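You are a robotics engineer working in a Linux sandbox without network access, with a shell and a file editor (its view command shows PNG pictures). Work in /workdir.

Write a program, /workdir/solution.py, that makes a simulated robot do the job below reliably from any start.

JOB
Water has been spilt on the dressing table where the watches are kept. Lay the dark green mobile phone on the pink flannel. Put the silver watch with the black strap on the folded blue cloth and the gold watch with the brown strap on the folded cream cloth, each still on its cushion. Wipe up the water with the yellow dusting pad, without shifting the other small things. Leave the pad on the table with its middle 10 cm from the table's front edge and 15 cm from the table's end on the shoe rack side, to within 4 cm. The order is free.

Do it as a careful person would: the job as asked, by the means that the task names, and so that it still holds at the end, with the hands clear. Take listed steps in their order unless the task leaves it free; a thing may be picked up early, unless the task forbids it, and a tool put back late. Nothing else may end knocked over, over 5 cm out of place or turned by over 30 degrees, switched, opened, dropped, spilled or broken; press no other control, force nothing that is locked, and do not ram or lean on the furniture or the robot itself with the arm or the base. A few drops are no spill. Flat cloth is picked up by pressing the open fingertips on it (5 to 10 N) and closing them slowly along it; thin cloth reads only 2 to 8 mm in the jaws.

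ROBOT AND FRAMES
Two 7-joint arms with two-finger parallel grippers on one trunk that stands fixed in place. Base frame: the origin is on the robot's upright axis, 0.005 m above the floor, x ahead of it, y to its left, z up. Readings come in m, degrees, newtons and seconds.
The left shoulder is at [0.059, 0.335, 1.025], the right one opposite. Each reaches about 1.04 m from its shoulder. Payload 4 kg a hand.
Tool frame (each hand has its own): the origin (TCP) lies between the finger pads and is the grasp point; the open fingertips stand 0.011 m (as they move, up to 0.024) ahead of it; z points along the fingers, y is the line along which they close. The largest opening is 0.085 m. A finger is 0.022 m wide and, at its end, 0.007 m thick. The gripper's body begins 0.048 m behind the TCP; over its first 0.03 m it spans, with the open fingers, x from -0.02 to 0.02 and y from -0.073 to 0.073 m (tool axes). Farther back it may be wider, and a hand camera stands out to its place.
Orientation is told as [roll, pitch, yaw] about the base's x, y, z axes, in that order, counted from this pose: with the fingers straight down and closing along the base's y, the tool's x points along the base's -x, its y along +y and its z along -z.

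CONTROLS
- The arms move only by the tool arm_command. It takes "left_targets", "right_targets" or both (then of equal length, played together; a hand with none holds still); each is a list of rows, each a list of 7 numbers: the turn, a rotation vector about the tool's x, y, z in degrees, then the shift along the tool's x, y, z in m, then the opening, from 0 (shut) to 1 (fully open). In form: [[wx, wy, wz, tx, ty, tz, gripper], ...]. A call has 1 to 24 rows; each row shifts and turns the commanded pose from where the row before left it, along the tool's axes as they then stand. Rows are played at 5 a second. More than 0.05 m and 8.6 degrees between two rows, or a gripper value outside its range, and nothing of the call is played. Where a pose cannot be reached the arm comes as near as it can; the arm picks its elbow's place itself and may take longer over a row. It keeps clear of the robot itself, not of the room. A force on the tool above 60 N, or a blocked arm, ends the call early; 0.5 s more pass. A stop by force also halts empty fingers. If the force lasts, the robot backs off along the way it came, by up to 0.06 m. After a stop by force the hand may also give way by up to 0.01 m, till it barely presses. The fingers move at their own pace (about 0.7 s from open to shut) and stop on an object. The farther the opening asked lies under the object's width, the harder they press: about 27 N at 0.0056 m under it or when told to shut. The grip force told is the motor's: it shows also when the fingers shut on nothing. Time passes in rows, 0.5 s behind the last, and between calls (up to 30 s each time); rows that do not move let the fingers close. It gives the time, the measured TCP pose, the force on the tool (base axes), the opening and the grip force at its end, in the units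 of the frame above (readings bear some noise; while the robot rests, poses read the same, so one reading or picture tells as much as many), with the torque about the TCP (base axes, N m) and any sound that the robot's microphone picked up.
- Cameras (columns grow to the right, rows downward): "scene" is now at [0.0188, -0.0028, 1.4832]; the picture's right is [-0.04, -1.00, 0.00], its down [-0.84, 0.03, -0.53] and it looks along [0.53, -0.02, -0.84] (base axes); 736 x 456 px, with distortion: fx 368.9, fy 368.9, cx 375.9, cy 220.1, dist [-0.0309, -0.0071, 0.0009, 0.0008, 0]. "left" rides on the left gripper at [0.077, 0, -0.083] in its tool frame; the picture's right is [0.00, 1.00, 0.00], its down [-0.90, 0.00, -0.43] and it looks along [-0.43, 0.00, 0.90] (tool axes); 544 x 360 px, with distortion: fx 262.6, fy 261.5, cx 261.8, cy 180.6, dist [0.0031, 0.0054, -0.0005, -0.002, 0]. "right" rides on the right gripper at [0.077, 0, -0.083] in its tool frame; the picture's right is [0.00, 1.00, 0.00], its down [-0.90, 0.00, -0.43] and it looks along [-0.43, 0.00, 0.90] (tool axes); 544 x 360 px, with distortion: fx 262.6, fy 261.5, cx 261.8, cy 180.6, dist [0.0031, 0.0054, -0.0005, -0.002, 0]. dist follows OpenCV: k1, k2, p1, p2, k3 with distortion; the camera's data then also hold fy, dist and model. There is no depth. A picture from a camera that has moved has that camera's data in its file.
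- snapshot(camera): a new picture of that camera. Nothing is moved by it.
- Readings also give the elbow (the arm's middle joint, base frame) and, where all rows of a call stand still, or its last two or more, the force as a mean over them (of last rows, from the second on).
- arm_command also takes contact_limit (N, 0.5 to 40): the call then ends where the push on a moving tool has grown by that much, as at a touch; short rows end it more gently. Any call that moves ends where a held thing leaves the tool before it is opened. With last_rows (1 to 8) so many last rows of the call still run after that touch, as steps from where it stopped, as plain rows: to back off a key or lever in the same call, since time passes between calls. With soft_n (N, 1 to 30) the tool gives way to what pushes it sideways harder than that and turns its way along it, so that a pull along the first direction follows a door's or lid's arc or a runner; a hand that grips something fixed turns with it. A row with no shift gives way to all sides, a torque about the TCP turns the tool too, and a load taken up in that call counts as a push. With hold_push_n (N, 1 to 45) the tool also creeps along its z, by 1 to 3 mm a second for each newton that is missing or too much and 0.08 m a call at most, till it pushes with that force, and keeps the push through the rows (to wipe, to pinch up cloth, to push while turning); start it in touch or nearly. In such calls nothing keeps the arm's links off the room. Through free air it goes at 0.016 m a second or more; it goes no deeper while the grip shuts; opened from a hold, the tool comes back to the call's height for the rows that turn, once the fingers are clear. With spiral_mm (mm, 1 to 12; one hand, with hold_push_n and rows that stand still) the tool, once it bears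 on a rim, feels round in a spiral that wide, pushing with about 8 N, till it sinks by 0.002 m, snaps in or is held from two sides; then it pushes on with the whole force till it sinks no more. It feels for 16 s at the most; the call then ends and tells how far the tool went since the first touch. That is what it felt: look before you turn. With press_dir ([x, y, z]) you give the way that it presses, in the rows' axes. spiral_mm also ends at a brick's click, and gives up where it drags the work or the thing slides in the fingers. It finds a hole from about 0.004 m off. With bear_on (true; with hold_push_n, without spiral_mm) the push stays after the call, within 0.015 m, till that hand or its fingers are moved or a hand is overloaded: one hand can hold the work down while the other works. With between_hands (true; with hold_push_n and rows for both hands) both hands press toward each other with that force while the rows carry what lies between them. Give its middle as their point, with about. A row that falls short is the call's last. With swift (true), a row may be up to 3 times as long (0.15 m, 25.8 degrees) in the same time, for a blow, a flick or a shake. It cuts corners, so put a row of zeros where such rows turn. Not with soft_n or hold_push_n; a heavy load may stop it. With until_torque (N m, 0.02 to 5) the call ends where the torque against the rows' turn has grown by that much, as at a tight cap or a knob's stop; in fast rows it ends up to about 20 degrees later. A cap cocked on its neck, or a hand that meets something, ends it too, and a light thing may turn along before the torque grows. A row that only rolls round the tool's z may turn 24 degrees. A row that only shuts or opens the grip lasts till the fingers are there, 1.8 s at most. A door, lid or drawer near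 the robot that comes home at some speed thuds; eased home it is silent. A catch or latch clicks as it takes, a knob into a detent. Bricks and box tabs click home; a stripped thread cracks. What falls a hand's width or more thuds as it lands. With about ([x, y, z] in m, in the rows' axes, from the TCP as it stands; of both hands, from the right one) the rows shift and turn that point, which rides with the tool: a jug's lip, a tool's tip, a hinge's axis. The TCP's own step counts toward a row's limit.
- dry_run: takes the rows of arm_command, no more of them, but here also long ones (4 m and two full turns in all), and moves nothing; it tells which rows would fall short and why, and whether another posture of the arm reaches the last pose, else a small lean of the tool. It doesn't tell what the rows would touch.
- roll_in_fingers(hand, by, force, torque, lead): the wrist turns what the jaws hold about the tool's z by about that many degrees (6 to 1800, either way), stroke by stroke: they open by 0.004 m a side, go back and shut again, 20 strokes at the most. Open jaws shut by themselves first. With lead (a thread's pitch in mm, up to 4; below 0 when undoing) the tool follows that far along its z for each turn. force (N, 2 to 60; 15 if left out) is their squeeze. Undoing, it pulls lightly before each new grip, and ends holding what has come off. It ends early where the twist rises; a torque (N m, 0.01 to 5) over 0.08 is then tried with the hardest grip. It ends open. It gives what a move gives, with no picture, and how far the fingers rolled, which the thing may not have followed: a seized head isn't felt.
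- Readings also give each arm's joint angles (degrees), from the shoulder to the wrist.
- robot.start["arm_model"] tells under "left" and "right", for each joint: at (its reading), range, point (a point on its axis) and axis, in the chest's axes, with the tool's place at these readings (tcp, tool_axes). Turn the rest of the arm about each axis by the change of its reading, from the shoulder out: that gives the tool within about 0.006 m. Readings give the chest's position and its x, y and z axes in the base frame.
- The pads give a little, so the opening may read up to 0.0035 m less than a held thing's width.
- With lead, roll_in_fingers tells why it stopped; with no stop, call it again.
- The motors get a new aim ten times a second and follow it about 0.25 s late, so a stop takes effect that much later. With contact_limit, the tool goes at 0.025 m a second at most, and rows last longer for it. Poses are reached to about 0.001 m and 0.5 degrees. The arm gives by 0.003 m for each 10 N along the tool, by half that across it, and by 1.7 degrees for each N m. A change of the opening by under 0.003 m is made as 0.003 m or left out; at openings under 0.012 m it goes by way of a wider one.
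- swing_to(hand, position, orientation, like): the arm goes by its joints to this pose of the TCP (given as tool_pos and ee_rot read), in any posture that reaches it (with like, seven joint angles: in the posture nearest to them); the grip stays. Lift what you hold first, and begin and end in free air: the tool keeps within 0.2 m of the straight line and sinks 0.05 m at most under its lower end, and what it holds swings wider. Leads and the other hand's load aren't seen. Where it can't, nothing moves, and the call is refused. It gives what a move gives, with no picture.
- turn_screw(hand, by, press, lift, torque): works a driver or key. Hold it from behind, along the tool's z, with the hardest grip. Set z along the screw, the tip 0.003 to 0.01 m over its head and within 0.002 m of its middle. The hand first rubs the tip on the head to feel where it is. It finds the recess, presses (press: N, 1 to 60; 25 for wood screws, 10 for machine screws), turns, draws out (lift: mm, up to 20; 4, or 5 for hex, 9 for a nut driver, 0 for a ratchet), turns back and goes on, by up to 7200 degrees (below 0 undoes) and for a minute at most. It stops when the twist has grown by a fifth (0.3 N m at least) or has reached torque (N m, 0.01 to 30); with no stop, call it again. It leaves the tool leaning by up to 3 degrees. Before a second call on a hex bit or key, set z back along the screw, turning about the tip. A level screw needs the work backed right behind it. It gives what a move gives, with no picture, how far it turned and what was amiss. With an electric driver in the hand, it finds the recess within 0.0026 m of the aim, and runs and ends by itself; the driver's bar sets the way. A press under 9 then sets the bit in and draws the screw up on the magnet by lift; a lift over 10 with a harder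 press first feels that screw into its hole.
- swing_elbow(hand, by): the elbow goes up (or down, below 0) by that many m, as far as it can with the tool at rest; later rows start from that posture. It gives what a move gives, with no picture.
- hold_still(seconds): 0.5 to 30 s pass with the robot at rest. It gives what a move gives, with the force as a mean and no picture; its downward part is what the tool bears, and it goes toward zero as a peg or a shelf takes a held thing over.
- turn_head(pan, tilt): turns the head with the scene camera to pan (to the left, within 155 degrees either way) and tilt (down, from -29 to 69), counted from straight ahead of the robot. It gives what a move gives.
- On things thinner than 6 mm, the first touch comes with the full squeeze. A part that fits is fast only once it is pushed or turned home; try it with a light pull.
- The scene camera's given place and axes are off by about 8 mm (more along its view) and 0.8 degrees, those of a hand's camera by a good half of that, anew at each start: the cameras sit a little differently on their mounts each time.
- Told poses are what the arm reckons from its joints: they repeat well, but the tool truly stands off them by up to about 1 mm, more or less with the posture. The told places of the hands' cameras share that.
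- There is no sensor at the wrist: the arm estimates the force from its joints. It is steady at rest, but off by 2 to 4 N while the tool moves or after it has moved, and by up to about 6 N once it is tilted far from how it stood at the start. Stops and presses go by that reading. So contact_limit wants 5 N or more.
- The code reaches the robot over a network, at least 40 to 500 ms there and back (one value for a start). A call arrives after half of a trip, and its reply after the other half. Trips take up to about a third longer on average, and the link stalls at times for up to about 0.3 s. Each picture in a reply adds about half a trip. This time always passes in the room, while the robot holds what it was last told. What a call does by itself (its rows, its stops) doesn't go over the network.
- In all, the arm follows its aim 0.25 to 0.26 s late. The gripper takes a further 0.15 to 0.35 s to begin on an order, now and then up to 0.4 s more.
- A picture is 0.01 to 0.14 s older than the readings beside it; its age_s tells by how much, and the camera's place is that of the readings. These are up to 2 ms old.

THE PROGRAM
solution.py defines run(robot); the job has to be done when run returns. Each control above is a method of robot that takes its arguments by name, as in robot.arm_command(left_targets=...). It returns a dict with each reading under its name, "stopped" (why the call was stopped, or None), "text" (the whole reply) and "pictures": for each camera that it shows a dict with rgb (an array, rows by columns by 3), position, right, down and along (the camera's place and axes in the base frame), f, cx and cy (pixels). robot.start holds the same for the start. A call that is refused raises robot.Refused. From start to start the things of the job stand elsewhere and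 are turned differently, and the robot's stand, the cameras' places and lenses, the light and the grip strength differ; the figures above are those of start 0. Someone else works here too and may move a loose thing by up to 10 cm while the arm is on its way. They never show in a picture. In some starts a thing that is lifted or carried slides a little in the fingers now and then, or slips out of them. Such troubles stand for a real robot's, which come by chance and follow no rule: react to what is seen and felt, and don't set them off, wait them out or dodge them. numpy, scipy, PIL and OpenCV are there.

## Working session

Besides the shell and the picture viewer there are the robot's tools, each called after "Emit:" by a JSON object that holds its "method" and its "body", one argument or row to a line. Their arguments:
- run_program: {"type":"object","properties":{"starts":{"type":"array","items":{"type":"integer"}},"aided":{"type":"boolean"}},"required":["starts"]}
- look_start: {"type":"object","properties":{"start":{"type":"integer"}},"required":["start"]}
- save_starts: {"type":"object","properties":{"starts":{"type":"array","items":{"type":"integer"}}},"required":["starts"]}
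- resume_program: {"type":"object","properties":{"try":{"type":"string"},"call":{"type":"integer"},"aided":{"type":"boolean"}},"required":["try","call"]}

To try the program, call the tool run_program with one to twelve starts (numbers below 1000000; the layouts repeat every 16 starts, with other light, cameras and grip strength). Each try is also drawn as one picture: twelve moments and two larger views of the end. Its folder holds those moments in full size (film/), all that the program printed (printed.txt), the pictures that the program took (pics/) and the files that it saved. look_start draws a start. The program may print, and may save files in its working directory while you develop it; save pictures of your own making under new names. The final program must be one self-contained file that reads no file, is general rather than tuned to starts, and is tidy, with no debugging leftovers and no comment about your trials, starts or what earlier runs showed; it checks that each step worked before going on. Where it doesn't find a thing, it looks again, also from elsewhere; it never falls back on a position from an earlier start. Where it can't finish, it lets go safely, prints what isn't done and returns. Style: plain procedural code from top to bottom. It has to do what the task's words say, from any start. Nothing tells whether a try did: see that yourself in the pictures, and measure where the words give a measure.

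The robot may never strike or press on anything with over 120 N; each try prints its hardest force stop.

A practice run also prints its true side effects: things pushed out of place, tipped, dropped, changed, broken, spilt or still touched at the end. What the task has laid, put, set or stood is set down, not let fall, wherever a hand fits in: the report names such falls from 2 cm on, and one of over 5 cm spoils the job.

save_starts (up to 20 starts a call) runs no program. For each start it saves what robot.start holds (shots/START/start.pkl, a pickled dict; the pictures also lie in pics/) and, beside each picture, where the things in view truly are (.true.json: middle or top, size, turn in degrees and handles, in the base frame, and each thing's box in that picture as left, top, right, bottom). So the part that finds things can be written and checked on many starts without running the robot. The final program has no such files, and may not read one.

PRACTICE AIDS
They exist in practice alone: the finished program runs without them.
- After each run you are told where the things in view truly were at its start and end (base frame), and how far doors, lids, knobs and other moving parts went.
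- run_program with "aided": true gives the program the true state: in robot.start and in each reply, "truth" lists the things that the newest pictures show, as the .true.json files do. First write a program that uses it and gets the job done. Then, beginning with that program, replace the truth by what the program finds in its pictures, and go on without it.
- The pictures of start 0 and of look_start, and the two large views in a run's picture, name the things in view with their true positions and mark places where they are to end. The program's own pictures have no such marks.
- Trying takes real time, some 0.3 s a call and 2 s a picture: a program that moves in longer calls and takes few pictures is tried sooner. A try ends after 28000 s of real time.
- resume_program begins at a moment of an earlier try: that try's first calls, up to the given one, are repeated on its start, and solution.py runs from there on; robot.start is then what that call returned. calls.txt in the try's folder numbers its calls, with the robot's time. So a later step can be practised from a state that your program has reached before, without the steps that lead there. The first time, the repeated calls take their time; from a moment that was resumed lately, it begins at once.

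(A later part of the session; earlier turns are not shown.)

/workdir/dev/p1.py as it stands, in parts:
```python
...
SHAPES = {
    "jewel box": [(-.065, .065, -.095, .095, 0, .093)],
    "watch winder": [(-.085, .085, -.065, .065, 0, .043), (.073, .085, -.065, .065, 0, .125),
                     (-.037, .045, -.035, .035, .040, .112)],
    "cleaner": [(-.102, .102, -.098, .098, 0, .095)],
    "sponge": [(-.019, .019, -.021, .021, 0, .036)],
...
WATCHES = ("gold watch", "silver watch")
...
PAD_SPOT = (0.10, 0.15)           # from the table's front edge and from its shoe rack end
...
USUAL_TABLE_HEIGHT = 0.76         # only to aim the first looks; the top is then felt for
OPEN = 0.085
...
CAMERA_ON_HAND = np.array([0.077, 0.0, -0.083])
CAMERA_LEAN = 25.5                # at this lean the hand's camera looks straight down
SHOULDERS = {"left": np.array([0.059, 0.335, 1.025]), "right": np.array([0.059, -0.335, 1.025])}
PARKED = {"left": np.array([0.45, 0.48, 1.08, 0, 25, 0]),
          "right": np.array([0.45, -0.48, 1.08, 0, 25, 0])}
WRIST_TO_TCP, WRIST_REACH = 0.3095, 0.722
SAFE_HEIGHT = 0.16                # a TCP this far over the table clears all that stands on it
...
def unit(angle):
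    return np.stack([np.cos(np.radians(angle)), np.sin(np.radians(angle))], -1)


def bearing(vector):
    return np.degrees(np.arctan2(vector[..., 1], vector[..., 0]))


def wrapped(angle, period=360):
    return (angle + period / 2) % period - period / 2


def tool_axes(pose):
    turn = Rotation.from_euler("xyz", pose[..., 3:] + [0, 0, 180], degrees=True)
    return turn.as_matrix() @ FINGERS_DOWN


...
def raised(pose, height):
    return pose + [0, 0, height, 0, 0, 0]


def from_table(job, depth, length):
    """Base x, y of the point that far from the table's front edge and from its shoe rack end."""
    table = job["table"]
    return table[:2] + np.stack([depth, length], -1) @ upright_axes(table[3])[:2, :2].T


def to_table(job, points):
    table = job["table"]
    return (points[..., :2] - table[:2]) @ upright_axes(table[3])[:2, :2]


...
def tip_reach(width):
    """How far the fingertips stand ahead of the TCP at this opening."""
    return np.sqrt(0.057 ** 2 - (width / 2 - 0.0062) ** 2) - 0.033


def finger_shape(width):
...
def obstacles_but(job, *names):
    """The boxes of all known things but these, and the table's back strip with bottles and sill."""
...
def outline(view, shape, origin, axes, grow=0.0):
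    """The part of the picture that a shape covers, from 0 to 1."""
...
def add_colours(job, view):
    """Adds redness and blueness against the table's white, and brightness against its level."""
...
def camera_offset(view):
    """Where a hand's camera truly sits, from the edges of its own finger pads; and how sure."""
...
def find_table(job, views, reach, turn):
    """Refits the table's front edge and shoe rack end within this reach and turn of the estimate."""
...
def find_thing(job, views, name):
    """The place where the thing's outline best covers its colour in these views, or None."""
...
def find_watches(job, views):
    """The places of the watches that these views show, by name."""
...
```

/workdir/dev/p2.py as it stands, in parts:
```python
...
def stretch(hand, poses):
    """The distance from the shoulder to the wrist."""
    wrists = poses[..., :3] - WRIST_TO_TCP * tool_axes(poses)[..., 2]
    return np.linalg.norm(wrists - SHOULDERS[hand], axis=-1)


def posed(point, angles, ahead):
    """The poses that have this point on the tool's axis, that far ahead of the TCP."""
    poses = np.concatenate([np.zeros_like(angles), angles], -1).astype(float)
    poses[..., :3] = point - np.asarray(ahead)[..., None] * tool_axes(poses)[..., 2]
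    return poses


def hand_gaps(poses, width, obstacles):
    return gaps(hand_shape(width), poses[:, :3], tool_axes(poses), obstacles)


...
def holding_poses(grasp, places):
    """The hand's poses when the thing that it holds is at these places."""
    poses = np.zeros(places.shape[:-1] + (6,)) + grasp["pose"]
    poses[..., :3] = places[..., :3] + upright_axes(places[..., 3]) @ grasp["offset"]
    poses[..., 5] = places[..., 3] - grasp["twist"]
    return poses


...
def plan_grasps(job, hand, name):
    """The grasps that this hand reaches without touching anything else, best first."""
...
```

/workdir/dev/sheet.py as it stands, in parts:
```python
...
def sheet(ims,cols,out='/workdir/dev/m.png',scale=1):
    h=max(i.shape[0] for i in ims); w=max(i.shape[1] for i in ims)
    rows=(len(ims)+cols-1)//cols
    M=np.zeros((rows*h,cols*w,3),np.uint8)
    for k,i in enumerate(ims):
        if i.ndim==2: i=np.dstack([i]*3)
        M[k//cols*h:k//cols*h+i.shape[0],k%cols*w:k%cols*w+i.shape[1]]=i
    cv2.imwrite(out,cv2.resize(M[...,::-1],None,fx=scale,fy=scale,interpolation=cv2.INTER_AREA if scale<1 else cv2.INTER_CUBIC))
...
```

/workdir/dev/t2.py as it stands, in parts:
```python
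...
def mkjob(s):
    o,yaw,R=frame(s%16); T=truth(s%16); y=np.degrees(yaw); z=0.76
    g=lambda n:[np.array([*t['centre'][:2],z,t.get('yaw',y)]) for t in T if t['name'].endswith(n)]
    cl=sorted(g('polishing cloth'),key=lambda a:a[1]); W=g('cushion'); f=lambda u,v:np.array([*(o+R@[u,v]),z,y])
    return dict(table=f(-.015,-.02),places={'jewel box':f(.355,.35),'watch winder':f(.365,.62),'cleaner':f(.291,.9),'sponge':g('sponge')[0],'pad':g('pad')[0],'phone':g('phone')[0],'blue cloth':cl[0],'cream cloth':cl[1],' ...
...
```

```bash
cd /workdir && cat dev/t1.py dev/t2.py dev/base.py dev/tr.py dev/tf.py dev/sheet.py; cat solution.py
```

```text
import pickle,sys,numpy as np,cv2,time,collections
sys.path.insert(0,'/workdir/dev')
from p1 import *
from tr import truth
from tf import frame
def mkview(job,l):
    v=dict(l['pic']); v['position']=l.get('raw',v['position']); c=v['camera']=l['cam']
    v['clear']=np.ones(v['rgb'].shape[:2],np.float32)
    if c!='scene':
        r=l['read']; e=r[c+'_ee_rot']; v['pose']=np.array([*r[c+'_tool_pos'],e[0],e[1],wrapped(e[2]-180)]); v['width']=r[c+'_gripper_width']
        if c not in job['off']: job['off'][c]=camera_offset(v)[0]
        A=tool_axes(v['pose']); v['position']=v['position']+A@job['off'][c]
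        v['clear']-=outline(v,finger_shape(v['width']),v['pose'][:3],A,0.002)
    add_colours(job,v); return v
E=collections.defaultdict(list)
for s in (16,17,18,24,25,30):
    D=pickle.load(open(f'/workdir/dev/d{s}.pkl','rb')); L=D['log']; t0=time.time()
    job=dict(table=np.array([0.5,-0.55,0.76,0.]),places={},whites={},off={})
    o,yaw,R=frame(s%16); T=truth(s%16)
    sc=mkview(job,L[0]); ok=find_table(job,[sc],0.2,20); E['table scene'].append(np.r_[(job['table'][:2]-o)*1000,job['table'][3]-np.degrees(yaw),ok])
    job['table'][2]=D['z']+0.0005
    V=[None]+[mkview(job,l) for l in L[1:]]; SV=[V[1],V[4],V[5]]
    ok=find_table(job,SV,0.05,3); E['table hand'].append(np.r_[(job['table'][:2]-o)*1000,job['table'][3]-np.degrees(yaw),ok])
    g=lambda n:[(np.array(t['centre'][:2]),t.get('yaw',np.degrees(yaw))) for t in T if t['name'].endswith(n)]
    cl=sorted(g('polishing cloth'),key=lambda a:a[0][1]); y=np.degrees(yaw)
    tr={'jewel box':(o+R@[.355,.35],y),'watch winder':(o+R@[.365,.62],y),'cleaner':(o+R@[.291,.9],y),'sponge':g('sponge')[0],'pad':g('pad')[0],'phone':g('phone')[0],'blue cloth':cl[0],'cream cloth':cl[1],'flannel':g('flannel')[0]}
    for n,vs,tag in [(n,SV,'') for n in tr]+[('phone',[V[2]],' close'),('pad',[V[3]],' close')]:
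        p=find_thing(job,vs,n)
        if p is None: print(s,n,tag,'missing',job['dbg']); continue
        if not tag: job['places'][n]=p
        E[n+tag].append(np.r_[(p[:2]-tr[n][0])*1000,wrapped(p[3]-tr[n][1],180 if n!='flannel' else 90),job['dbg']])
    W=[(np.array(t['centre'][:2]),t['yaw']) for t in L[0]['truth'] if 'cushion' in t['name']]; out=[]
    for k in (1,4,5,6,7):
        job['dbgw']=[]; find_watches(job,[V[k]])
        for scr,gold,p,sl,dc in job['dbgw']:
            w=min(W,key=lambda w:np.linalg.norm(w[0]-p[:2])); e=(p[:2]-w[0])*1000
            if np.linalg.norm(e)<15: E['watch '+('gold' if w is W[1] else 'silver')+(' close' if sl<.15 else '')].append(np.r_[wrapped(p[3]-w[1],180),scr,gold,dc])
            else: out.append((k,round(float(scr),2),to_table(job,p).round(2).tolist()))
    print(s,round(time.time()-t0,1),list(find_watches(job,SV)),'false',out)
for n,a in E.items():
    a=np.array(a); print(f'{n:18s}',len(a),' | '.join(f'{c.min():.2f} {c.mean():.2f} {c.max():.2f}' for c in a.T))
import sys,time
sys.path.insert(0,'/workdir/dev')
exec(open('/workdir/dev/p1.py').read()+open('/workdir/dev/p2.py').read())
from tr import truth
from tf import frame
np.set_printoptions(suppress=True,linewidth=200)
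def mkjob(s):
    o,yaw,R=frame(s%16); T=truth(s%16); y=np.degrees(yaw); z=0.76
    g=lambda n:[np.array([*t['centre'][:2],z,t.get('yaw',y)]) for t in T if t['name'].endswith(n)]
    cl=sorted(g('polishing cloth'),key=lambda a:a[1]); W=g('cushion'); f=lambda u,v:np.array([*(o+R@[u,v]),z,y])
    return dict(table=f(-.015,-.02),places={'jewel box':f(.355,.35),'watch winder':f(.365,.62),'cleaner':f(.291,.9),'sponge':g('sponge')[0],'pad':g('pad')[0],'phone':g('phone')[0],'blue cloth':cl[0],'cream cloth':cl[1],'flannel':g('flannel')[0],'silver watch':W[0],'gold watch':W[1]})
if __name__=='__main__':
  for s in range(16):
    job=mkjob(s)
    for n,h in (('gold watch','left'),('silver watch','left'),('phone','right')):
        t0=time.time(); G=plan_grasps(job,h,n); t1=time.time(); rel=None
        for gr in G:
            rel=plan_release(job,h,n,gr,job['places'][MATS[n]])
            if rel is not None: break
        if rel is None: print(s,n,'NONE',len(G)); continue
        gp=hand_gaps(gr['pose'][None],gr['opening'],obstacles_but(job,n))[0]
        rt=plan_route(job,h,n,gr,job['places'][n]+[0,0,.025,0],rel+[0,0,.02,0]) if len(sys.argv)>1 else None
        if gr['cost']>1.5 or len(sys.argv)>1: print(s,n[:5],gr['pose'][3:].round(),'skew',round(wrapped(gr['twist'],90)),'cost %.1f gap %.3f'%(gr['cost'],gp),'t %.1f %.1f'%(t1-t0,time.time()-t1),None if rt is None else (len(rt),round(rt[:,2].max()-.76,3).item()))
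        job['places'][n]=rel
import numpy as np, pickle, time
from scipy.spatial.transform import Rotation as Rot
R0=np.diag([-1.,1,-1])
CAM=np.array([0.077,0,-0.083])
def orient(head,lean): return Rot.from_euler('ZY',[head+180,lean],degrees=True).as_matrix()@R0
def rpy(R): return Rot.from_matrix(R@R0).as_euler('xyz',degrees=True).tolist()
S={}
def pose(h): return np.array(S['r'][h+'_tool_pos']),Rot.from_euler('xyz',S['r'][h+'_ee_rot'],degrees=True).as_matrix()@R0
def move(robot,h,p,R,g=1,step=0.045,**kw):
    p0,Ra=pose(h); w=Rot.from_matrix(Ra.T@R).as_rotvec(degrees=True)
    n=int(max(np.linalg.norm(p-p0)/step,np.linalg.norm(w)/8))+1
    rows=[]
    for i in range(n):
        Ri=Ra@Rot.from_rotvec(w*i/n,degrees=True).as_matrix()
        rows.append([*map(float,w/n),*map(float,Ri.T@(p-p0)/n),g])
    for k in range(0,n,24):
        S['r']=robot.arm_command(**{h+'_targets':rows[k:k+24]},**kw)
        if S['r']['stopped']: print('stopped',S['r']['stopped']); break
    e=np.linalg.norm(pose(h)[0]-p)
    if e>0.003: print('off',h,e,p)
LOG=[]
def snap(robot,c,name):
    r=robot.snapshot(camera=c); LOG.append(dict(name=name,cam=c,pic=r['pictures'][c],truth=r.get('truth'),read={k:v for k,v in S['r'].items() if k not in('pictures','truth')})); return r
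def park(robot):
    for h,sg in(('left',1),('right',-1)):
        S['r']=robot.swing_to(hand=h,position=[0.45,0.48*sg,1.08],orientation=rpy(orient(0,25)),like=[-40,10,-20,100,5,50,0])
    S['r']=robot.turn_head(pan=0,tilt=48)
def camto(robot,h,c,head=0,lean=25.5,g=1):
    R=orient(head,lean); move(robot,h,np.array(c)-R@CAM,R,g)
import json,pickle,sys
def truth(i):
    out={}
    for c in ('scene','left','right'):
        for t in json.load(open(f'/workdir/shots/{i}/pics/000_{c}.true.json'))['things']:
            out[(t['name'],tuple(t.get('centre',t.get('top'))))]=t
    return list(out.values())
if __name__=='__main__':
  for i in range(16):
    s=pickle.load(open(f'shots/{i}/start.pkl','rb'))
    print('---',i,s['left_tool_pos'],s['right_tool_pos'],s['head pan, tilt'])
    for t in sorted(truth(i),key=lambda t:t['name']):
        if 'moves' in t: continue
        print('  ',t['name'][:18],t.get('centre',t.get('top')),t.get('size',''),t.get('yaw',''),t.get('top_z',''))
import sys; sys.path.insert(0,'/workdir/dev')
from tr import truth
import numpy as np,cv2,pickle
def frame(i):
    T=truth(i)
    g=lambda n:[t for t in T if t['name']==n]
    pad=np.array(g('dusting pad')[0]['centre'][:2]); fl=np.array(g('make-up flannel')[0]['centre'][:2])
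    tb=g('dressing table')
    if tb:
        c=np.array(tb[0]['top'][:2]); d=pad-c
        yaw=np.arctan2(d[1],d[0])-np.arctan2(-0.81,-0.195)
    else:
        d=fl-pad; yaw=np.arctan2(d[1],d[0])-np.arctan2(-0.148,0.262)
    R=np.array([[np.cos(yaw),-np.sin(yaw)],[np.sin(yaw),np.cos(yaw)]])
    if not tb: c=pad-R@[-0.195,-0.81]
    return c+R@[-0.27,-1.08],yaw,R
if __name__=='__main__':
  for i in range(16):
    o,yaw,R=frame(i)
    s=pickle.load(open(f'shots/{i}/start.pkl','rb'))
    print('---',i,o.round(3),np.degrees(yaw).round(1),[ (c,p['f'],p['rgb'].shape[:2]) for c,p in s['pictures'].items()])
    row=[]
    for t in sorted(truth(i),key=lambda t:t['name']):
        p=t.get('centre',t.get('top'))
        if i>1 and not any(k in t['name'] for k in ('automatic','phone','polish')) and t['name'] not in('watch winder','musical jewel box'): continue
        row.append(f"{t['name'][:30] if i<2 else t['name'][:7]} {(R.T@(np.array(p[:2])-o)).round(3)} {round(t['yaw']-np.degrees(yaw)) if 'yaw' in t else ''}")
    print('; '.join(row))
import pickle,sys,cv2,numpy as np
def sheet(ims,cols,out='/workdir/dev/m.png',scale=1):
    h=max(i.shape[0] for i in ims); w=max(i.shape[1] for i in ims)
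    rows=(len(ims)+cols-1)//cols
    M=np.zeros((rows*h,cols*w,3),np.uint8)
    for k,i in enumerate(ims):
        if i.ndim==2: i=np.dstack([i]*3)
        M[k//cols*h:k//cols*h+i.shape[0],k%cols*w:k%cols*w+i.shape[1]]=i
    cv2.imwrite(out,cv2.resize(M[...,::-1],None,fx=scale,fy=scale,interpolation=cv2.INTER_AREA if scale<1 else cv2.INTER_CUBIC))
if __name__=='__main__':
    L=pickle.load(open(sys.argv[1]+'/log.pkl','rb'))
    sheet([l['pic']['rgb'] for l in L if l['cam']!='scene'],int(sys.argv[2]),scale=float(sys.argv[3]))
import numpy as np, pickle, time
from scipy.spatial.transform import Rotation as Rot
R0=np.diag([-1.,1,-1])
CAM=np.array([0.077,0,-0.083])
def orient(head,lean): return Rot.from_euler('ZY',[head+180,lean],degrees=True).as_matrix()@R0
def rpy(R): return Rot.from_matrix(R@R0).as_euler('xyz',degrees=True).tolist()
S={}
def pose(h): return np.array(S['r'][h+'_tool_pos']),Rot.from_euler('xyz',S['r'][h+'_ee_rot'],degrees=True).as_matrix()@R0
def move(robot,h,p,R,g=1,step=0.045,**kw):
    p0,Ra=pose(h); w=Rot.from_matrix(Ra.T@R).as_rotvec(degrees=True)
    n=int(max(np.linalg.norm(p-p0)/step,np.linalg.norm(w)/8))+1
    rows=[]
    for i in range(n):
        Ri=Ra@Rot.from_rotvec(w*i/n,degrees=True).as_matrix()
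        rows.append([*map(float,w/n),*map(float,Ri.T@(p-p0)/n),g])
    for k in range(0,n,24):
        S['r']=robot.arm_command(**{h+'_targets':rows[k:k+24]},**kw)
        if S['r']['stopped']: print('stopped',S['r']['stopped']); break
    e=np.linalg.norm(pose(h)[0]-p)
    if e>0.003: print('off',h,e,p)
LOG=[]
def snap(robot,c,name):
    r=robot.snapshot(camera=c); LOG.append(dict(name=name,cam=c,pic=r['pictures'][c],truth=r.get('truth'),read={k:v for k,v in S['r'].items() if k not in('pictures','truth')})); return r
def park(robot):
    for h,sg in(('left',1),('right',-1)):
        S['r']=robot.swing_to(hand=h,position=[0.45,0.48*sg,1.08],orientation=rpy(orient(0,25)),like=[-40,10,-20,100,5,50,0])
    S['r']=robot.turn_head(pan=0,tilt=48)
def camto(robot,h,c,head=0,lean=25.5,g=1):
    R=orient(head,lean); move(robot,h,np.array(c)-R@CAM,R,g)
def run(robot):
    park(robot)
    T=snap(robot,'scene','scene')['truth']
    g=lambda n:[t for t in T if n in t['name']]
    z=g('phone')[0]['foot_top_z'][0]
    pad=np.array(g('dusting pad')[0]['centre'][:2]); fl=np.array(g('flannel')[0]['centre'][:2])
    d=fl-pad; yaw=np.arctan2(d[1],d[0])-np.arctan2(-0.148,0.262)
    R=np.array([[np.cos(yaw),-np.sin(yaw)],[np.sin(yaw),np.cos(yaw)]]); o=pad-R@[0.075,0.27]
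    at=lambda u,v,h:[*(o+R@[u,v]),z+h]
    camto(robot,'right',at(0.2,0.27,0.38)); snap(robot,'right','surveyR')
    camto(robot,'right',[*g('phone')[0]['centre'][:2],z+0.25],head=30); snap(robot,'right','phone')
    camto(robot,'right',at(0.1,0.3,0.25)); snap(robot,'right','pad')
    move(robot,'right',np.array(at(0.1,0.12,0.12)),orient(0,0),0)
    move(robot,'right',np.array(at(0.1,0.12,0.04)),orient(0,0),0)
    move(robot,'right',np.array(at(0.1,0.12,0.0)),orient(0,0),0,step=0.002,contact_limit=6)
    r=S['r']; print('touch',round(r['right_tool_pos'][2]-z,4),r['right_wrist_force'])
    move(robot,'right',np.array(at(0.1,0.12,0.15)),orient(0,0),0)
    move(robot,'right',np.array([0.45,-0.48,1.08]),orient(0,25))
    camto(robot,'left',at(0.2,0.8,0.38)); snap(robot,'left','surveyL')
    camto(robot,'left',at(0.2,0.58,0.38)); snap(robot,'left','surveyM')
    for k,w in enumerate(g('automatic')):
        c=np.array(w['centre'])
        camto(robot,'left',[min(c[0]+0.02,0.84),c[1],z+0.25]); snap(robot,'left','watch')
    pickle.dump(dict(log=LOG,o=o,yaw=yaw,z=z),open('log.pkl','wb'))
```

View /workdir/start0/pics/000_scene.png

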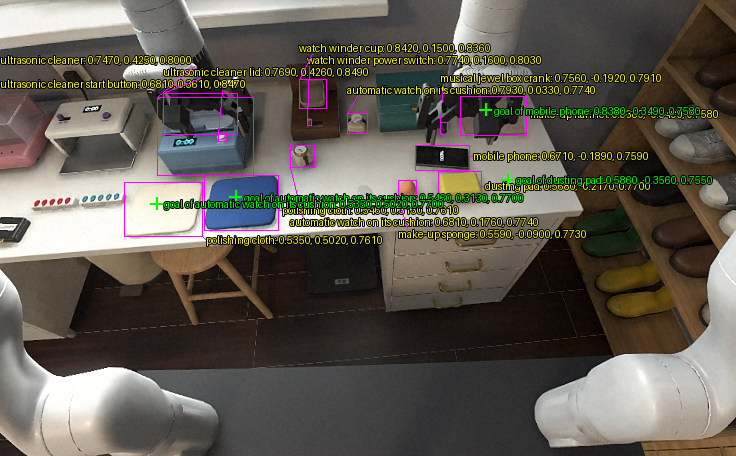

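```bash
cd /workdir && cat > dev/t4.py <<'E'
import sys; sys.argv=sys.argv[:1]
sys.path.insert(0,'/workdir/dev')
from t2 import *
for s in range(16):
    job=mkjob(s); job['places'].pop('gold watch'); job['places'].pop('silver watch')
    p=job['places']['phone']; out=[]
    for hand in ('right','left'):
      row=[]
      for sh in (0,0.012,0.025,0.04,0.055):
        O=[]
        for side,lean,sg in itertools.product((0,2),range(-20,61,4),(1,-1)):
            hd=wrapped(p[3]+90*(side+1))
            if abs(hd)>140: continue
            O.append((0,lean,hd,*(p[:3]+[*sg*sh*unit(p[3]+90),0.011*abs(np.sin(np.radians(lean)))+.001]),tip_reach(.068)))
        O=np.array(O); P=posed(O[:,3:6],O[:,:3],O[:,6]); g=hand_gaps(P,0.08,obstacles_but(job,'phone'))
        g[stretch(hand,raised(P,.04))>WRIST_REACH]=-.099
        i=g.argmax(); row.append('%3d(%3d,%4d)'%(g[i]*1000,O[i,1],O[i,2]))
      out.append(' '.join(row))
    print('%2d'%s,to_table(job,p).round(3),'%4d'%wrapped(p[3]-job['table'][3],180),' | '.join(out))
E
python3 dev/t4.py; python3 dev/t2.py r
```

```text
 0 [0.194 0.312]  -11   2( 40,  82)   4( 36,  82)   9(-20, -98)  11(  0,  82)  11(  8, -98) |  -3( 60, -98)  -3( 60, -98)   1( 60, -98)  10( 44, -98)  10( 32, -98)
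 1 [0.243 0.357]    9 -99(-20, 105) -99(-20, 105) -99(-20, 105) -99(-20, 105) -99(-20, 105) |  -3( 60, -75)  -1( 60, -75)   0( 60, -75)   2( 60, -75)   5( 60, -75)
 2 [0.18  0.356]  -13  10( 20,-101)  12( 12,-101)  15( 36,-101)  18( 32,-101)  21( 28,-101) |   9( 60,-101)  12( 60,-101)  15( 60,-101)  19( 60,-101)  24( 60,-101)
 3 [0.179 0.349]    1  10( 32, -90)  14(  8, -90)  13( -8, -90)  15( 24,  90)  15( 40,  90) |  -2( 48, -90)   1( 52, -90)   4( 56, -90)   5( 60, -90)   1( 60, -90)
 4 [0.206 0.336]   19  13( 56, -77)  20( 44, -77)  24( 32, -77)  23(-16, 103)  19(  0, 103) |  13( 56, -77)  20( 44, -77)  12( 44, -77)   5( 40, -77)   0( 36, -77)
 5 [0.203 0.321]   30  11( 20, -55)  14(  8, -55)  15( -4, -55)  12( 24, 125)   9(-12, 125) |  11( 20, -55)  11( 20, -55)   9( 16, -55)   9( 32, -55)   9(-12, 125)
 6 [0.225 0.493]   17 -99(-20, 111) -99(-20, 111) -99(-20, 111) -99(-20, 111) -99(-20, 111) |  34(-16, 111)  30( 28, -69)  24( 44, -69)  22( 60, -69)  27( 60, -69)
 7 [0.217 0.331]  -10  -7( 32,-103)  -2( 12,-103)   0( 60,  77)   7( 48,  77)  13( 16,  77) | -99(-20,  77) -99(-20,  77) -99(-20,  77) -99(-20,  77) -99(-20,  77)
 8 [0.269 0.523]  -89  24( 60,  -1)  36( 60,  -1)  46( 48,  -1)  54( 28,  -1)  51( 24,  -1) |  24( 60,  -1)  36( 60,  -1)  46( 48,  -1)  54( 28,  -1)  51( 24,  -1)
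 9 [0.24 0.49]    0  -6( 16,  94)  -3( 16,  94)   1(-20, -86)  16(-20, -86)  21( 24,  94) |  19( 40, -86)  28( 24, -86)  21(-20,  94)  12(-16,  94)   1( 60, -86)
10 [0.215 0.414]    0  18( -8,  94)  18(-16,  94)  18(-12, -86)  18( 20,  94)  18( 28,  94) |  18(-16,  94)  18(-16,  94)  18( 32, -86)  18( 44, -86)  27( 48, -86)
11 [0.218 0.478]   -8  16( 28,  79)  17(-20,-101)  25(-16,  79)  33(-12,  79)  34( -4,-101) |  24( 48,-101)  22( 44,-101)  21( 40,-101)  15( 60,-101)   6( 36,-101)
12 [0.221 0.336]    0   0(-16,  89)   0( -4,  89)   1( 36, -91)   9( 32, -91)  11(-20,  89) |   6( 56, -91)  11( 56, -91)  11( 48, -91)  11( 44, -91)  11( 40, -91)
13 [0.224 0.405]   -4   7(  8,-100)   7(  0,-100)   6( -8,-100)   6(-16,-100)   5( 24,  80) | -99(-20,  80) -99(-20,  80) -99(-20,  80) -99(-20,  80) -99(-20,  80)
14 [0.204 0.401]   87  38( 20,  -5)  38( 16,  -5)  29( 12,  -5)  26(  0,  -5)  18(-12,  -5) |  21( 32,  -5)  21( 32,  -5)  19( 28,  -5)  15( 48,  -5)  14( 52,  -5)
15 [0.213 0.401]  -46  10(  4,-133)  14( -4,-133)  14(-20,-133)  15( 32,  47)  14( 44,  47) | -99(-20,-133) -99(-20,-133) -99(-20,-133) -99(-20,-133) -99(-20,-133)
0 gold  [ 0. 10. 34.] skew 0 cost 0.1 gap 0.028 t 0.3 0.3 (3, 0.032)
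0 silve [-12.  10. -82.] skew -16 cost 4.1 gap 0.020 t 0.2 0.3 (3, 0.032)
0 phone [ 0. 40. 82.] skew 0 cost 9.8 gap 0.004 t 0.0 0.6 (4, 0.04)
1 gold  [  0.   0. -81.] skew 6 cost 1.2 gap 0.019 t 0.2 0.6 (3, 0.032)
1 silve [ 0. 15. 21.] skew 0 cost 0.1 gap 0.028 t 0.3 0.0 (2, 0.032)
1 phone NONE 0
2 gold  [-12.  20. -79.] skew -20 cost 8.4 gap 0.013 t 0.1 0.5 (4, 0.032)
2 silve [  0.  10. -63.] skew 0 cost 0.7 gap 0.024 t 0.3 0.2 (3, 0.032)
2 phone [   0.   12. -101.] skew 0 cost 3.3 gap 0.012 t 0.0 1.1 (4, 0.07)
3 gold  [  0.  10. -38.] skew 0 cost 0.1 gap 0.034 t 0.3 0.3 (3, 0.032)
3 silve [ 0. 15. 15.] skew 0 cost 0.0 gap 0.022 t 0.2 0.0 (2, 0.032)
3 phone [  0.  16. -90.] skew 0 cost 3.8 gap 0.011 t 0.0 0.8 (4, 0.04)
4 gold  [ 0. 10. 44.] skew 0 cost 0.1 gap 0.026 t 0.4 0.2 (3, 0.032)
4 silve [  0.  10. -30.] skew 0 cost 0.1 gap 0.053 t 0.2 0.0 (2, 0.032)
4 phone [  0.  20. -77.] skew 0 cost 1.4 gap 0.014 t 0.0 0.4 None
5 gold  [ 0. 30. 41.] skew -6 cost 0.9 gap 0.017 t 0.3 0.3 (3, 0.032)
5 silve [  0.  10. -88.] skew 0 cost 1.0 gap 0.035 t 0.3 0.0 (2, 0.032)
5 phone [  0.  24. -55.] skew 0 cost 2.3 gap 0.012 t 0.0 0.4 None
6 gold  [  0.  10. -33.] skew 0 cost 0.1 gap 0.042 t 0.3 0.9 (3, 0.032)
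6 silve [  0.  10. -53.] skew 0 cost 0.7 gap 0.035 t 0.4 0.0 (2, 0.032)
6 phone NONE 0
7 gold  [  0.  15. -14.] skew 0 cost 0.0 gap 0.030 t 0.1 0.2 (3, 0.032)
7 silve [ 0. 20. -6.] skew 0 cost 0.6 gap 0.042 t 0.2 0.0 (2, 0.032)
7 phone NONE 0
8 gold  [ 0. 10. 61.] skew 0 cost 0.2 gap 0.020 t 0.3 0.3 (3, 0.032)
8 silve [12. 15. 66.] skew 27 cost 7.8 gap 0.017 t 0.1 0.1 (3, 0.032)
8 phone [ 0. 20. -1.] skew 0 cost 0.2 gap 0.018 t 0.0 7.2 (5, 0.07)
9 gold  [  0.  10. -85.] skew 0 cost 0.9 gap 0.035 t 0.4 0.2 (3, 0.032)
9 silve [-12.  25. -68.] skew 5 cost 6.9 gap 0.011 t 0.1 0.3 (3, 0.032)
9 phone NONE 0
10 gold  [ 0. 10.  3.] skew 0 cost 0.0 gap 0.058 t 0.3 0.2 (2, 0.032)
10 silve [ 0. 15. 16.] skew 6 cost 0.7 gap 0.023 t 0.2 0.0 (2, 0.032)
10 phone [  0.  16. -86.] skew 0 cost 1.1 gap 0.016 t 0.0 2.1 (5, 0.07)
11 gold  [ 0. 10. 80.] skew 0 cost 0.4 gap 0.031 t 0.4 0.2 (3, 0.032)
11 silve [ 0. 10. 14.] skew 0 cost 0.0 gap 0.028 t 0.2 0.0 (2, 0.032)
11 phone [ 0. 28. 79.] skew 0 cost 1.7 gap 0.014 t 0.0 4.4 (4, 0.07)
12 gold  [0. 5. 2.] skew -6 cost 0.3 gap 0.018 t 0.3 0.3 (3, 0.032)
12 silve [ 0. 40.  3.] skew 0 cost 2.9 gap 0.013 t 0.2 0.1 (3, 0.032)
12 phone NONE 0
13 gold  [  0.  10. -42.] skew 0 cost 0.1 gap 0.023 t 0.3 0.6 (3, 0.032)
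13 silve [  0.  10. -28.] skew 0 cost 0.5 gap 0.032 t 0.2 0.0 (2, 0.032)
13 phone [   0.   12. -100.] skew 0 cost 7.7 gap 0.005 t 0.0 1.7 (5, 0.07)
14 gold watch NONE 0
14 silve [  0.  10. -33.] skew 0 cost 0.1 gap 0.052 t 0.4 0.5 (3, 0.032)
14 phone [ 0. 16. -5.] skew 0 cost 0.0 gap 0.037 t 0.0 3.0 (5, 0.07)
15 gold  [  0.  10. -63.] skew 12 cost 0.9 gap 0.019 t 0.4 0.3 (3, 0.032)
15 silve [ 6. 10. 56.] skew 5 cost 2.2 gap 0.015 t 0.2 0.0 (2, 0.032)
15 phone [ 0. 40. 47.] skew 0 cost 4.6 gap 0.011 t 0.0 3.4 (4, 0.07)
```

```bash
cd /workdir && cat > dev/p3.py <<'E'


# ---------------------------------------------------------------- moving and looking

def pose_of(job, hand):
    roll, lean, yaw = job["reading"][hand + "_ee_rot"]
    return np.array([*job["reading"][hand + "_tool_pos"], roll, lean, wrapped(yaw - 180)])


def width_of(job, hand):
    return job["reading"][hand + "_gripper_width"]


def rows_through(poses, opening, step):
    """The rows that lead from the first of these poses through the others."""
    rows = []
    for start, end in zip(poses, poses[1:]):
        length = max(np.linalg.norm((end - start)[:3]), abs(end - start)[3:].sum() / 180)
        way = np.linspace(start, end, int(length / step) + 2)
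        axes = tool_axes(way)
        for before, after, shift in zip(axes, axes[1:], np.diff(way[:, :3], axis=0)):
            turn = Rotation.from_matrix(before.T @ after).as_rotvec(degrees=True)
            rows.append([*turn, *shift @ before, opening / OPEN])
    return np.array(rows).tolist()


def play(robot, job, hand, rows, **options):
    """Plays the rows; False if something stopped them."""
    for first in range(0, len(rows), 24):
        job["reading"] = robot.arm_command(**{hand + "_targets": rows[first:first + 24]}, **options)
        if job["reading"]["stopped"]:
            say(job, "stopped:", job["reading"]["stopped"][:90], pose_of(job, hand), job["reading"][hand + "_wrist_force"])  # DEV
            return False
    return True


def move(robot, job, hand, poses, step=0.045, **options):
    """Leads the hand through these poses; False if it was stopped or fell short."""
    rows = rows_through([pose_of(job, hand), *poses], job["openings"][hand], step)
    if not play(robot, job, hand, rows, **options):
        return False
    miss = abs(pose_of(job, hand) - poses[-1])
    if miss[:3].max() > 0.004 or miss[3:].max() > 3: say(job, "short", miss)  # DEV
    return miss[:3].max() < 0.004 and miss[3:].max() < 3


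def feel_to(robot, job, hand, pose):
    """Goes slowly to this pose; False if the hand met something on the way."""
    return move(robot, job, hand, [pose], 0.003, contact_limit=6)


def set_fingers(robot, job, hand, opening):
    job["openings"][hand] = opening
    play(robot, job, hand, [[0, 0, 0, 0, 0, 0, float(opening / OPEN)]] * 3)


def in_reach(robot, job, hand, poses):
    rows = rows_through([pose_of(job, hand), *poses], OPEN, 0.4)[:24]
    return hand + " hand would fall short" not in robot.dry_run(**{hand + "_targets": rows})


def overhead(job, pose):
    return raised(pose, max(0, job["table"][2] + SAFE_HEIGHT - pose[2]))


def rise(robot, job, hand):
    return move(robot, job, hand, [overhead(job, pose_of(job, hand))], 0.02)


def park(robot, job, hand):
    pose = PARKED[hand]
    travel = [overhead(job, pose_of(job, hand)), pose]
    try:
        job["reading"] = robot.swing_to(hand=hand, position=pose[:3].tolist(), like=PARKED_JOINTS,
                                        orientation=(pose[3:] + [0, 0, 180]).tolist())
    except robot.Refused:
        move(robot, job, hand, travel)


def fly_to(robot, job, hand, pose):
    """Brings the empty hand over this pose at a safe height, with the other hand out of its way."""
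    other = "left" if hand == "right" else "right"
    if np.linalg.norm((pose_of(job, other) - PARKED[other])[:3]) > 0.03:
        move(robot, job, other, [overhead(job, pose_of(job, other)), PARKED[other]])
    return move(robot, job, hand, [overhead(job, pose_of(job, hand)), overhead(job, pose)])


def take_view(robot, job, camera):
    view = dict(robot.snapshot(camera=camera)["pictures"][camera], camera=camera)
    view["clear"] = np.ones(view["rgb"].shape[:2], np.float32)
    if camera != "scene":
        view.update(pose=pose_of(job, camera), width=width_of(job, camera))
        if camera not in job["offsets"]:
            offset, sureness = camera_offset(view)
            say(job, "offset", offset, sureness)  # DEV
            if sureness > 0.6:
                job["offsets"][camera] = offset
        axes = tool_axes(view["pose"])
        view["position"] = view["position"] + axes @ job["offsets"].get(camera, np.zeros(3))
        view["clear"] -= outline(view, finger_shape(view["width"]), view["pose"][:3], axes, 0.002)
    add_colours(job, view)
    keep(job, view)  # DEV
    return view


def hand_for(point):
    return "left" if point[1] > -0.04 else "right"


def look_down(robot, job, hand, point, height=0.27):
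    """A view of this point from that high over it, or from as nearly over it as the arm reaches."""
    for slant in range(0, 31, 3):
        pose = np.array([0, 0, 0, 0, CAMERA_LEAN + slant, 0])
        pose[5] = bearing(point[:2] - SHOULDERS[hand][:2]) * min(1, slant / 6)
        back = height * np.tan(np.radians(slant)) * unit(pose[5])
        pose[:3] = [*point[:2] - back, job["table"][2] + height] - tool_axes(pose) @ CAMERA_ON_HAND
        if stretch(hand, pose) < WRIST_REACH:
            break
    job["openings"][hand] = OPEN
    fly_to(robot, job, hand, pose)
    return take_view(robot, job, hand)


def note_places(job, views, names):
    """Renews the places of those of the named things that the views show, and gives their names."""
    found = []
    for name in names:
        if name not in WATCHES:
            place = find_thing(job, views, name)
            if place is not None:
                job["places"][name] = place
                found.append(name)
    if set(names) & set(WATCHES):
        watches = find_watches(job, views)
        job["places"].update(watches)
        found += watches
    check(job, found)  # DEV
    return found


def feel_table(robot, job):
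    """Finds the height of the table's top with the shut fingertips, at a free spot."""
    spots = np.array([[*from_table(job, depth, length), job["table"][2] + tip_reach(0), 0, 0, 0]
                      for depth in (0.06, 0.13) for length in (0.06, 0.12, 0.18)])
    pose = spots[hand_gaps(spots, 0, obstacles_but(job)).argmax()]
    job["openings"]["right"] = 0
    fly_to(robot, job, "right", pose)
    touched = (move(robot, job, "right", [raised(pose, 0.035)], 0.02)
               and not move(robot, job, "right", [raised(pose, -0.03)], 0.002, contact_limit=6))
    job["table"][2] = pose_of(job, "right")[2] - tip_reach(0)
    rise(robot, job, "right")
    return touched


def survey(robot, job):
    """Views of the whole work area from the two hands."""
    return [look_down(robot, job, hand, from_table(job, depth, length), 0.38)
            for hand, depth, length in SURVEY]


def get_bearings(robot, job):
    """Finds the table, the height of its top and the things on it."""
    for hand in PARKED:
        park(robot, job, hand)
    for pan, tilt in ((0, 48), (-15, 40), (10, 56)):
        job["reading"] = robot.turn_head(pan=pan, tilt=tilt)
        if find_table(job, [take_view(robot, job, "scene")], 0.2, 20):
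            break
    else:
        return False
    views = survey(robot, job)
    find_table(job, views, 0.06, 4)
    note_places(job, views, ("sponge", "pad", "phone", "flannel"))
    if not (feel_table(robot, job) and find_table(job, views, 0.03, 2)):
        return False
    note_places(job, views, SHAPES)
    job["first"] = views  # DEV
    return True
E
python3 - <<'E'
import re
p='/workdir/dev/p1.py'; s=open(p).read()
s=s.replace('''WRIST_TO_TCP, WRIST_REACH''','''PARKED_JOINTS = [-40, 10, -20, 100, 5, 50, 0]
SURVEY = [("left", .28, .83), ("left", .09, .96), ("left", .09, .60), ("left", .28, .58),
          ("right", .28, .27), ("right", .09, .30)]
WRIST_TO_TCP, WRIST_REACH''',1)
open(p,'w').write(s)
E
cat > dev/dbg.py <<'E'


# ---- development helpers
import pickle, time
np.set_printoptions(precision=3, suppress=True, linewidth=200)
DBG = {"views": [], "truth": {}}
def say(job, *a): print("%.0f" % job["reading"]["time"], *[round(float(x), 4) if isinstance(x, (float, np.floating)) else x for x in a])
def keep(job, view):
    v = {k: x for k, x in view.items() if k not in ("red", "blue", "light", "clear")}
    v.update(table=job["table"].copy(), places={k: p.copy() for k, p in job["places"].items()}, whites=dict(job["whites"]), truth=DBG.get("last"), time=job["reading"]["time"])
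    with open("views.pkl", "ab") as f: pickle.dump(v, f)
    DBG["n"] = DBG.get("n", -1) + 1
TN = {"sponge": "sponge", "pad": "dusting pad", "phone": "phone", "blue cloth": "polishing cloth", "cream cloth": "polishing cloth", "flannel": "flannel", "gold watch": "cushion", "silver watch": "cushion"}
def check(job, found):
    out = []
    for n in found:
        p = job["places"][n]
        T = [t for t in DBG.get("last") or [] if n in TN and t["name"].endswith(TN[n])]
        if T:
            t = min(T, key=lambda t: np.linalg.norm(p[:2] - t["centre"][:2]))
            out.append("%s%s/%d" % (n[:4], ((p[:2] - t["centre"][:2]) * 1000).round().astype(int), wrapped(p[3] - t.get("yaw", 0), 180)))
        else: out.append("%s@%s/%d" % (n[:4], (to_table(job, p) * 1000).round().astype(int), p[3]))
    say(job, "v%d" % DBG["n"], *out)
class Spy:
    def __init__(s, r): s.r = r
    def __getattr__(s, k): return getattr(s.r, k)
    def snapshot(s, **kw):
        x = s.r.snapshot(**kw); DBG["last"] = x.get("truth"); return x
E
cat > dev/e1.py <<'E'


def run(robot):
    robot = Spy(robot)
    job = {"reading": robot.start, "table": np.array([0.5, -0.55, USUAL_TABLE_HEIGHT, 0.0]), "places": {}, "whites": {}, "offsets": {}, "openings": {"left": OPEN, "right": OPEN}}
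    say(job, get_bearings(robot, job), job["table"])
    hand = "right"
    w = from_table(job, 0.087, 0.52)
    look_down(robot, job, hand, w)
    print([t for t in DBG["last"] if "water" in t["name"] or "spil" in t["name"]])
    note_places(job, [look_down(robot, job, hand, job["places"]["pad"])], ["pad"])
    g = plan_grasps(job, hand, "pad")[0]; say(job, g)
    job["openings"][hand] = g["opening"]
    fly_to(robot, job, hand, g["pose"]); move(robot, job, hand, [raised(g["pose"], 0.04)], 0.02)
    note_places(job, [take_view(robot, job, hand)], ["pad"])
    say(job, feel_to(robot, job, hand, g["pose"]))
    for o in (0.056, 0.052, 0.048, 0.044):
        set_fingers(robot, job, hand, o); say(job, o, width_of(job, hand), job["reading"][hand + "_grip_force"])
    take_view(robot, job, hand)
    p = job["places"]["pad"].copy()
    move(robot, job, hand, [raised(g["pose"], 0.05)], 0.01)
    q = p.copy(); q[:2] = from_table(job, 0.15, 0.52)
    P = holding_poses(g, q)
    move(robot, job, hand, [raised(P, 0.05), raised(P, 0.01)], 0.02)
    take_view(robot, job, hand)
    feel_to(robot, job, hand, raised(P, -0.01)); say(job, pose_of(job, hand) - P)
    q[:2] = from_table(job, 0.035, 0.52); P2 = holding_poses(g, q); P2[2] = pose_of(job, hand)[2]
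    move(robot, job, hand, [P2], 0.008, hold_push_n=6); say(job, pose_of(job, hand) - holding_poses(g, q), job["reading"][hand + "_wrist_force"], width_of(job, hand))
    print(job["reading"]["text"])
    take_view(robot, job, hand)
    move(robot, job, hand, [raised(P2, 0.05)], 0.01)
    q[:2] = from_table(job, *PAD_SPOT); P = holding_poses(g, q)
    move(robot, job, hand, [raised(P, 0.05), raised(P, 0.01)], 0.02)
    feel_to(robot, job, hand, P)
    set_fingers(robot, job, hand, 0.08); rise(robot, job, hand)
    note_places(job, [look_down(robot, job, hand, q)], ["pad"])
    look_down(robot, job, hand, w)
    park(robot, job, hand); take_view(robot, job, "scene")
E
cat > dev/mk.sh <<'E'
#!/bin/bash
cd /workdir/dev && cat p1.py dbg.py p2.py p3.py "$@" > ../solution.py && python3 -m py_compile ../solution.py
E
chmod +x dev/mk.sh; dev/mk.sh e1.py
```

```text
(no output)
```

Emit:
{"method": "run_program", "body": {
  "starts": [7],
  "aided": true
}}

```text
start 7: the program ran to its end; ended at 111 s after 51 calls; force stops 0; side effects: none; picture: runs/008_start7/film.png
truly, at the start (base frame, m): mobile phone middle [0.714, -0.319, 0.769], turned -13.0 degrees; make-up flannel middle [0.841, -0.513, 0.768], its own corners [[0.746, -0.588, 0.768], [0.911, -0.609, 0.768], [0.934, -0.443, 0.768], [0.768, -0.422, 0.768]], 100% lying open; automatic watch on its cushion middle [0.691, -0.15, 0.784], turned 174.0 degrees; polishing cloth middle [0.618, 0.174, 0.771], turned -2.0 degrees; automatic watch on its cushion middle [0.747, -0.034, 0.784], turned 76.0 degrees; polishing cloth middle [0.626, 0.364, 0.771], turned -2.0 degrees; dusting pad middle [0.585, -0.355, 0.78]; dressing table top [0.815, 0.446, 0.765], turned -2.0 degrees; make-up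 sponge middle [0.59, -0.228, 0.783]; ultrasonic cleaner start button middle [0.757, 0.208, 0.857], slid to -0.0 (shut 0.0, open 0.004); watch winder power switch middle [0.829, -0.001, 0.813], slid to 0.0 (shut 0.0, open 0.028); musical jewel box crank middle [0.775, -0.349, 0.801], turned to 0.0 degrees (shut 0.0, open 360.0); watch winder cup middle [0.895, -0.018, 0.845], turned to -0.0 degrees (shut 0.0, open 360.0); ultrasonic cleaner lid middle [0.851, 0.264, 0.859], turned to -0.0 degrees (shut 0.0, open 100.0); musical jewel box lid middle [0.859, -0.287, 0.856], turned to -0.0 degrees (shut 0.0, open 100.0); ultrasonic cleaner middle [0.829, 0.265, 0.81], turned -92.0 degrees
truly, at the end (base frame, m): mobile phone middle [0.714, -0.319, 0.769], turned -13.0 degrees; make-up flannel middle [0.841, -0.513, 0.768], its own corners [[0.746, -0.588, 0.768], [0.911, -0.609, 0.768], [0.934, -0.443, 0.768], [0.768, -0.422, 0.768]], 100% lying open; automatic watch on its cushion middle [0.702, -0.151, 0.784], turned 176.0 degrees; polishing cloth middle [0.618, 0.174, 0.771], turned -2.0 degrees; automatic watch on its cushion middle [0.747, -0.034, 0.784], turned 76.0 degrees; polishing cloth middle [0.626, 0.364, 0.771], turned -2.0 degrees; dusting pad middle [0.593, -0.496, 0.78]; dressing table top [0.815, 0.446, 0.765], turned -2.0 degrees; stand of gel nail tips middle [0.673, 0.527, 0.775], turned -92.0 degrees; make-up sponge middle [0.59, -0.228, 0.783]; stand of gel nail tips middle [0.679, 0.652, 0.775], turned -92.0 degrees; blusher compact lid middle [0.612, 0.74, 0.784], turned to -0.0 degrees (shut 0.0, open 100.0); blusher compact middle [0.612, 0.74, 0.772], turned -99.0 degrees; musical jewel box crank middle [0.775, -0.349, 0.801], turned to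 0.0 degrees (shut 0.0, open 360.0)
truly, parts that move: ultrasonic cleaner start button slides from 0 (shut) to 4 (open) mm: -0 at the start, -0 to -0 on the way, -0 at the end; watch winder power switch slides from 0 (shut) to 28 (open) mm: 0 at the start, 0 to 0 on the way, 0 at the end; musical jewel box crank turns from 0 (shut) to 360 (open) degrees: 0 at the start, 0 to 0 on the way, 0 at the end; watch winder cup turns from 0 (shut) to 360 (open) degrees: -0 at the start, -0 to -0 on the way, -0 at the end; ultrasonic cleaner lid turns from 0 (shut) to 100 (open) degrees: -0 at the start, -0 to -0 on the way, -0 at the end; musical jewel box lid turns from 0 (shut) to 100 (open) degrees: -0 at the start, -0 to -0 on the way, -0 at the end; blusher compact lid turns from 0 (shut) to 100 (open) degrees: -0 at the start, -0 to -0 on the way, -0 at the end; nail lamp start button slides from 0 (shut) to 4 (open) mm: -0 at the start, -0 to -0 on the way, -0 at the end
17 offset [-0.005 -0.001  0.006] 0.7535
33 offset [ 0.001 -0.003 -0.008] 0.7158
36 v6 spon[3 6]/-2 pad[ 0 -4]/-2 phon[ 2 -3]/0 flan[ 4 -9]/82
47 stopped: stopped in row 17 (right hand): the force on the tool changed by as much as was asked; the [ 0.547 -0.594  0.791  0.     0.2    0.2  ] [0.9, 0.6, -0.1]
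49 v6 jewe@[372 370]/-2 watc@[380 645]/-2 clea@[305 922]/-2 spon[2 6]/-2 pad[ 1 -3]/-2 phon[ 1 -2]/0 blue[-1  0]/-1 crea[-1  0]/0 flan[ 3 -5]/82 gold[0 0]/0 silv[-1  1]/0
49 True [ 0.487 -0.645  0.768 -2.3  ]
[]
58 v8 pad[ 2 -3]/-2
58 {'pose': array([ 0.587, -0.358,  0.796,  0.   ,  0.   , 87.144]), 'width': np.float64(0.06), 'opening': np.float64(0.08), 'twist': np.float64(-90.00000000000003), 'offset': array([0.   , 0.   , 0.028]), 'cost': np.float64(0.4493554419896165)}
64 v9 pad[ 1 -1]/-2
68 True
69 0.056 0.0573 3.3
72 0.052 0.0536 4.5
74 0.048 0.0476 6.3
75 0.044 0.0448 7.3
81 short [0.008 0.002 0.019 2.7   0.    0.132]
83 stopped: stopped in row 5 (right hand): the force on the tool changed by as much as was asked; the  [ 0.669 -0.129  0.827  3.3    0.    87.7  ] [-2.1, 0.0, 14.3]
83 [0.012 0.003 0.031 3.3   0.    0.132]
87 short [0.001 0.    0.031 0.1   0.    0.168]
87 [ 0.001 -0.     0.    -0.1    0.    -0.168] [2.9, -0.3, 2.8] 0.0452
time: 86.6
left_tool_pos: [0.4509, 0.4795, 1.0805]
left_ee_rot: [0.1, 25.3, 179.9]
left_wrist_force: [2.2, 1.2, 0.7]
left_ft_torque: [-0.08, 0.33, -0.19]
left_gripper_width: 0.0853
left_grip_force: 0.1
left_joint angles: [-21.3, -0.7, 8.9, 106.5, -15.6, 53.1, 37.5]
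left_elbow: [0.0542, 0.3332, 1.446]
right_tool_pos: [0.5432, -0.1274, 0.796]
right_ee_rot: [-0.1, 0.0, -92.6]
right_wrist_force: [2.9, -0.3, 2.8]
right_ft_torque: [0.15, -0.05, -0.02]
right_gripper_width: 0.0452
right_grip_force: 6.6
right_joint angles: [12.1, 46.6, -17.7, 88.3, 17.3, 47.9, 51.1]
right_elbow: [0.3591, -0.2721, 1.315]
right joints allow a turn about the tool's z of: [280.0, -150.0]
chest position: [0.0001, 0.0002, 1.0249]
chest axes: [[1.0, 0.0, 0.0], [0.0, 1.0, 0.0], [0.0, 0.0, 1.0]]
head pan, tilt: [0.0, 47.9]
103 v13 pad[ 0 -4]/-1
```

```bash
cd /workdir && grep -h touch runs/*/printed.txt; cat > dev/vw.py <<'E'
import pickle,sys,glob,cv2,numpy as np
sys.path.insert(0,'/workdir/dev')
from sheet import sheet
def load(run):
    d=glob.glob(f'/workdir/runs/{int(run):03d}_*')[0]; V=[]
    with open(d+'/views.pkl','rb') as f:
        while True:
            try: V.append(pickle.load(f))
            except EOFError: return V
if __name__=='__main__':
    V=load(sys.argv[1]); idx=eval(sys.argv[2]) if len(sys.argv)>2 else range(len(V)); ims=[]
    for i in idx:
        im=V[i]['rgb'].copy()
        if im.shape[1]>600: im=cv2.resize(im,(544,337),interpolation=cv2.INTER_AREA)
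        cv2.putText(im,str(i),(5,22),0,0.8,(255,0,0),2); ims.append(im)
    sheet(ims,int(sys.argv[3]) if len(sys.argv)>3 else 3,scale=float(sys.argv[4]) if len(sys.argv)>4 else 0.8)
E
python3 dev/vw.py 8 "range(1,16)" 4 0.7
```

```text
touch 0.0245 [0.8, -0.6, 2.0]
touch 0.0245 [0.0, 0.4, 1.6]
touch 0.0243 [-0.4, -0.9, 1.7]
touch 0.0239 [0.7, 0.2, 1.7]
touch 0.023 [-1.0, -1.2, 0.7]
touch 0.024 [1.0, -1.9, -0.4]
```

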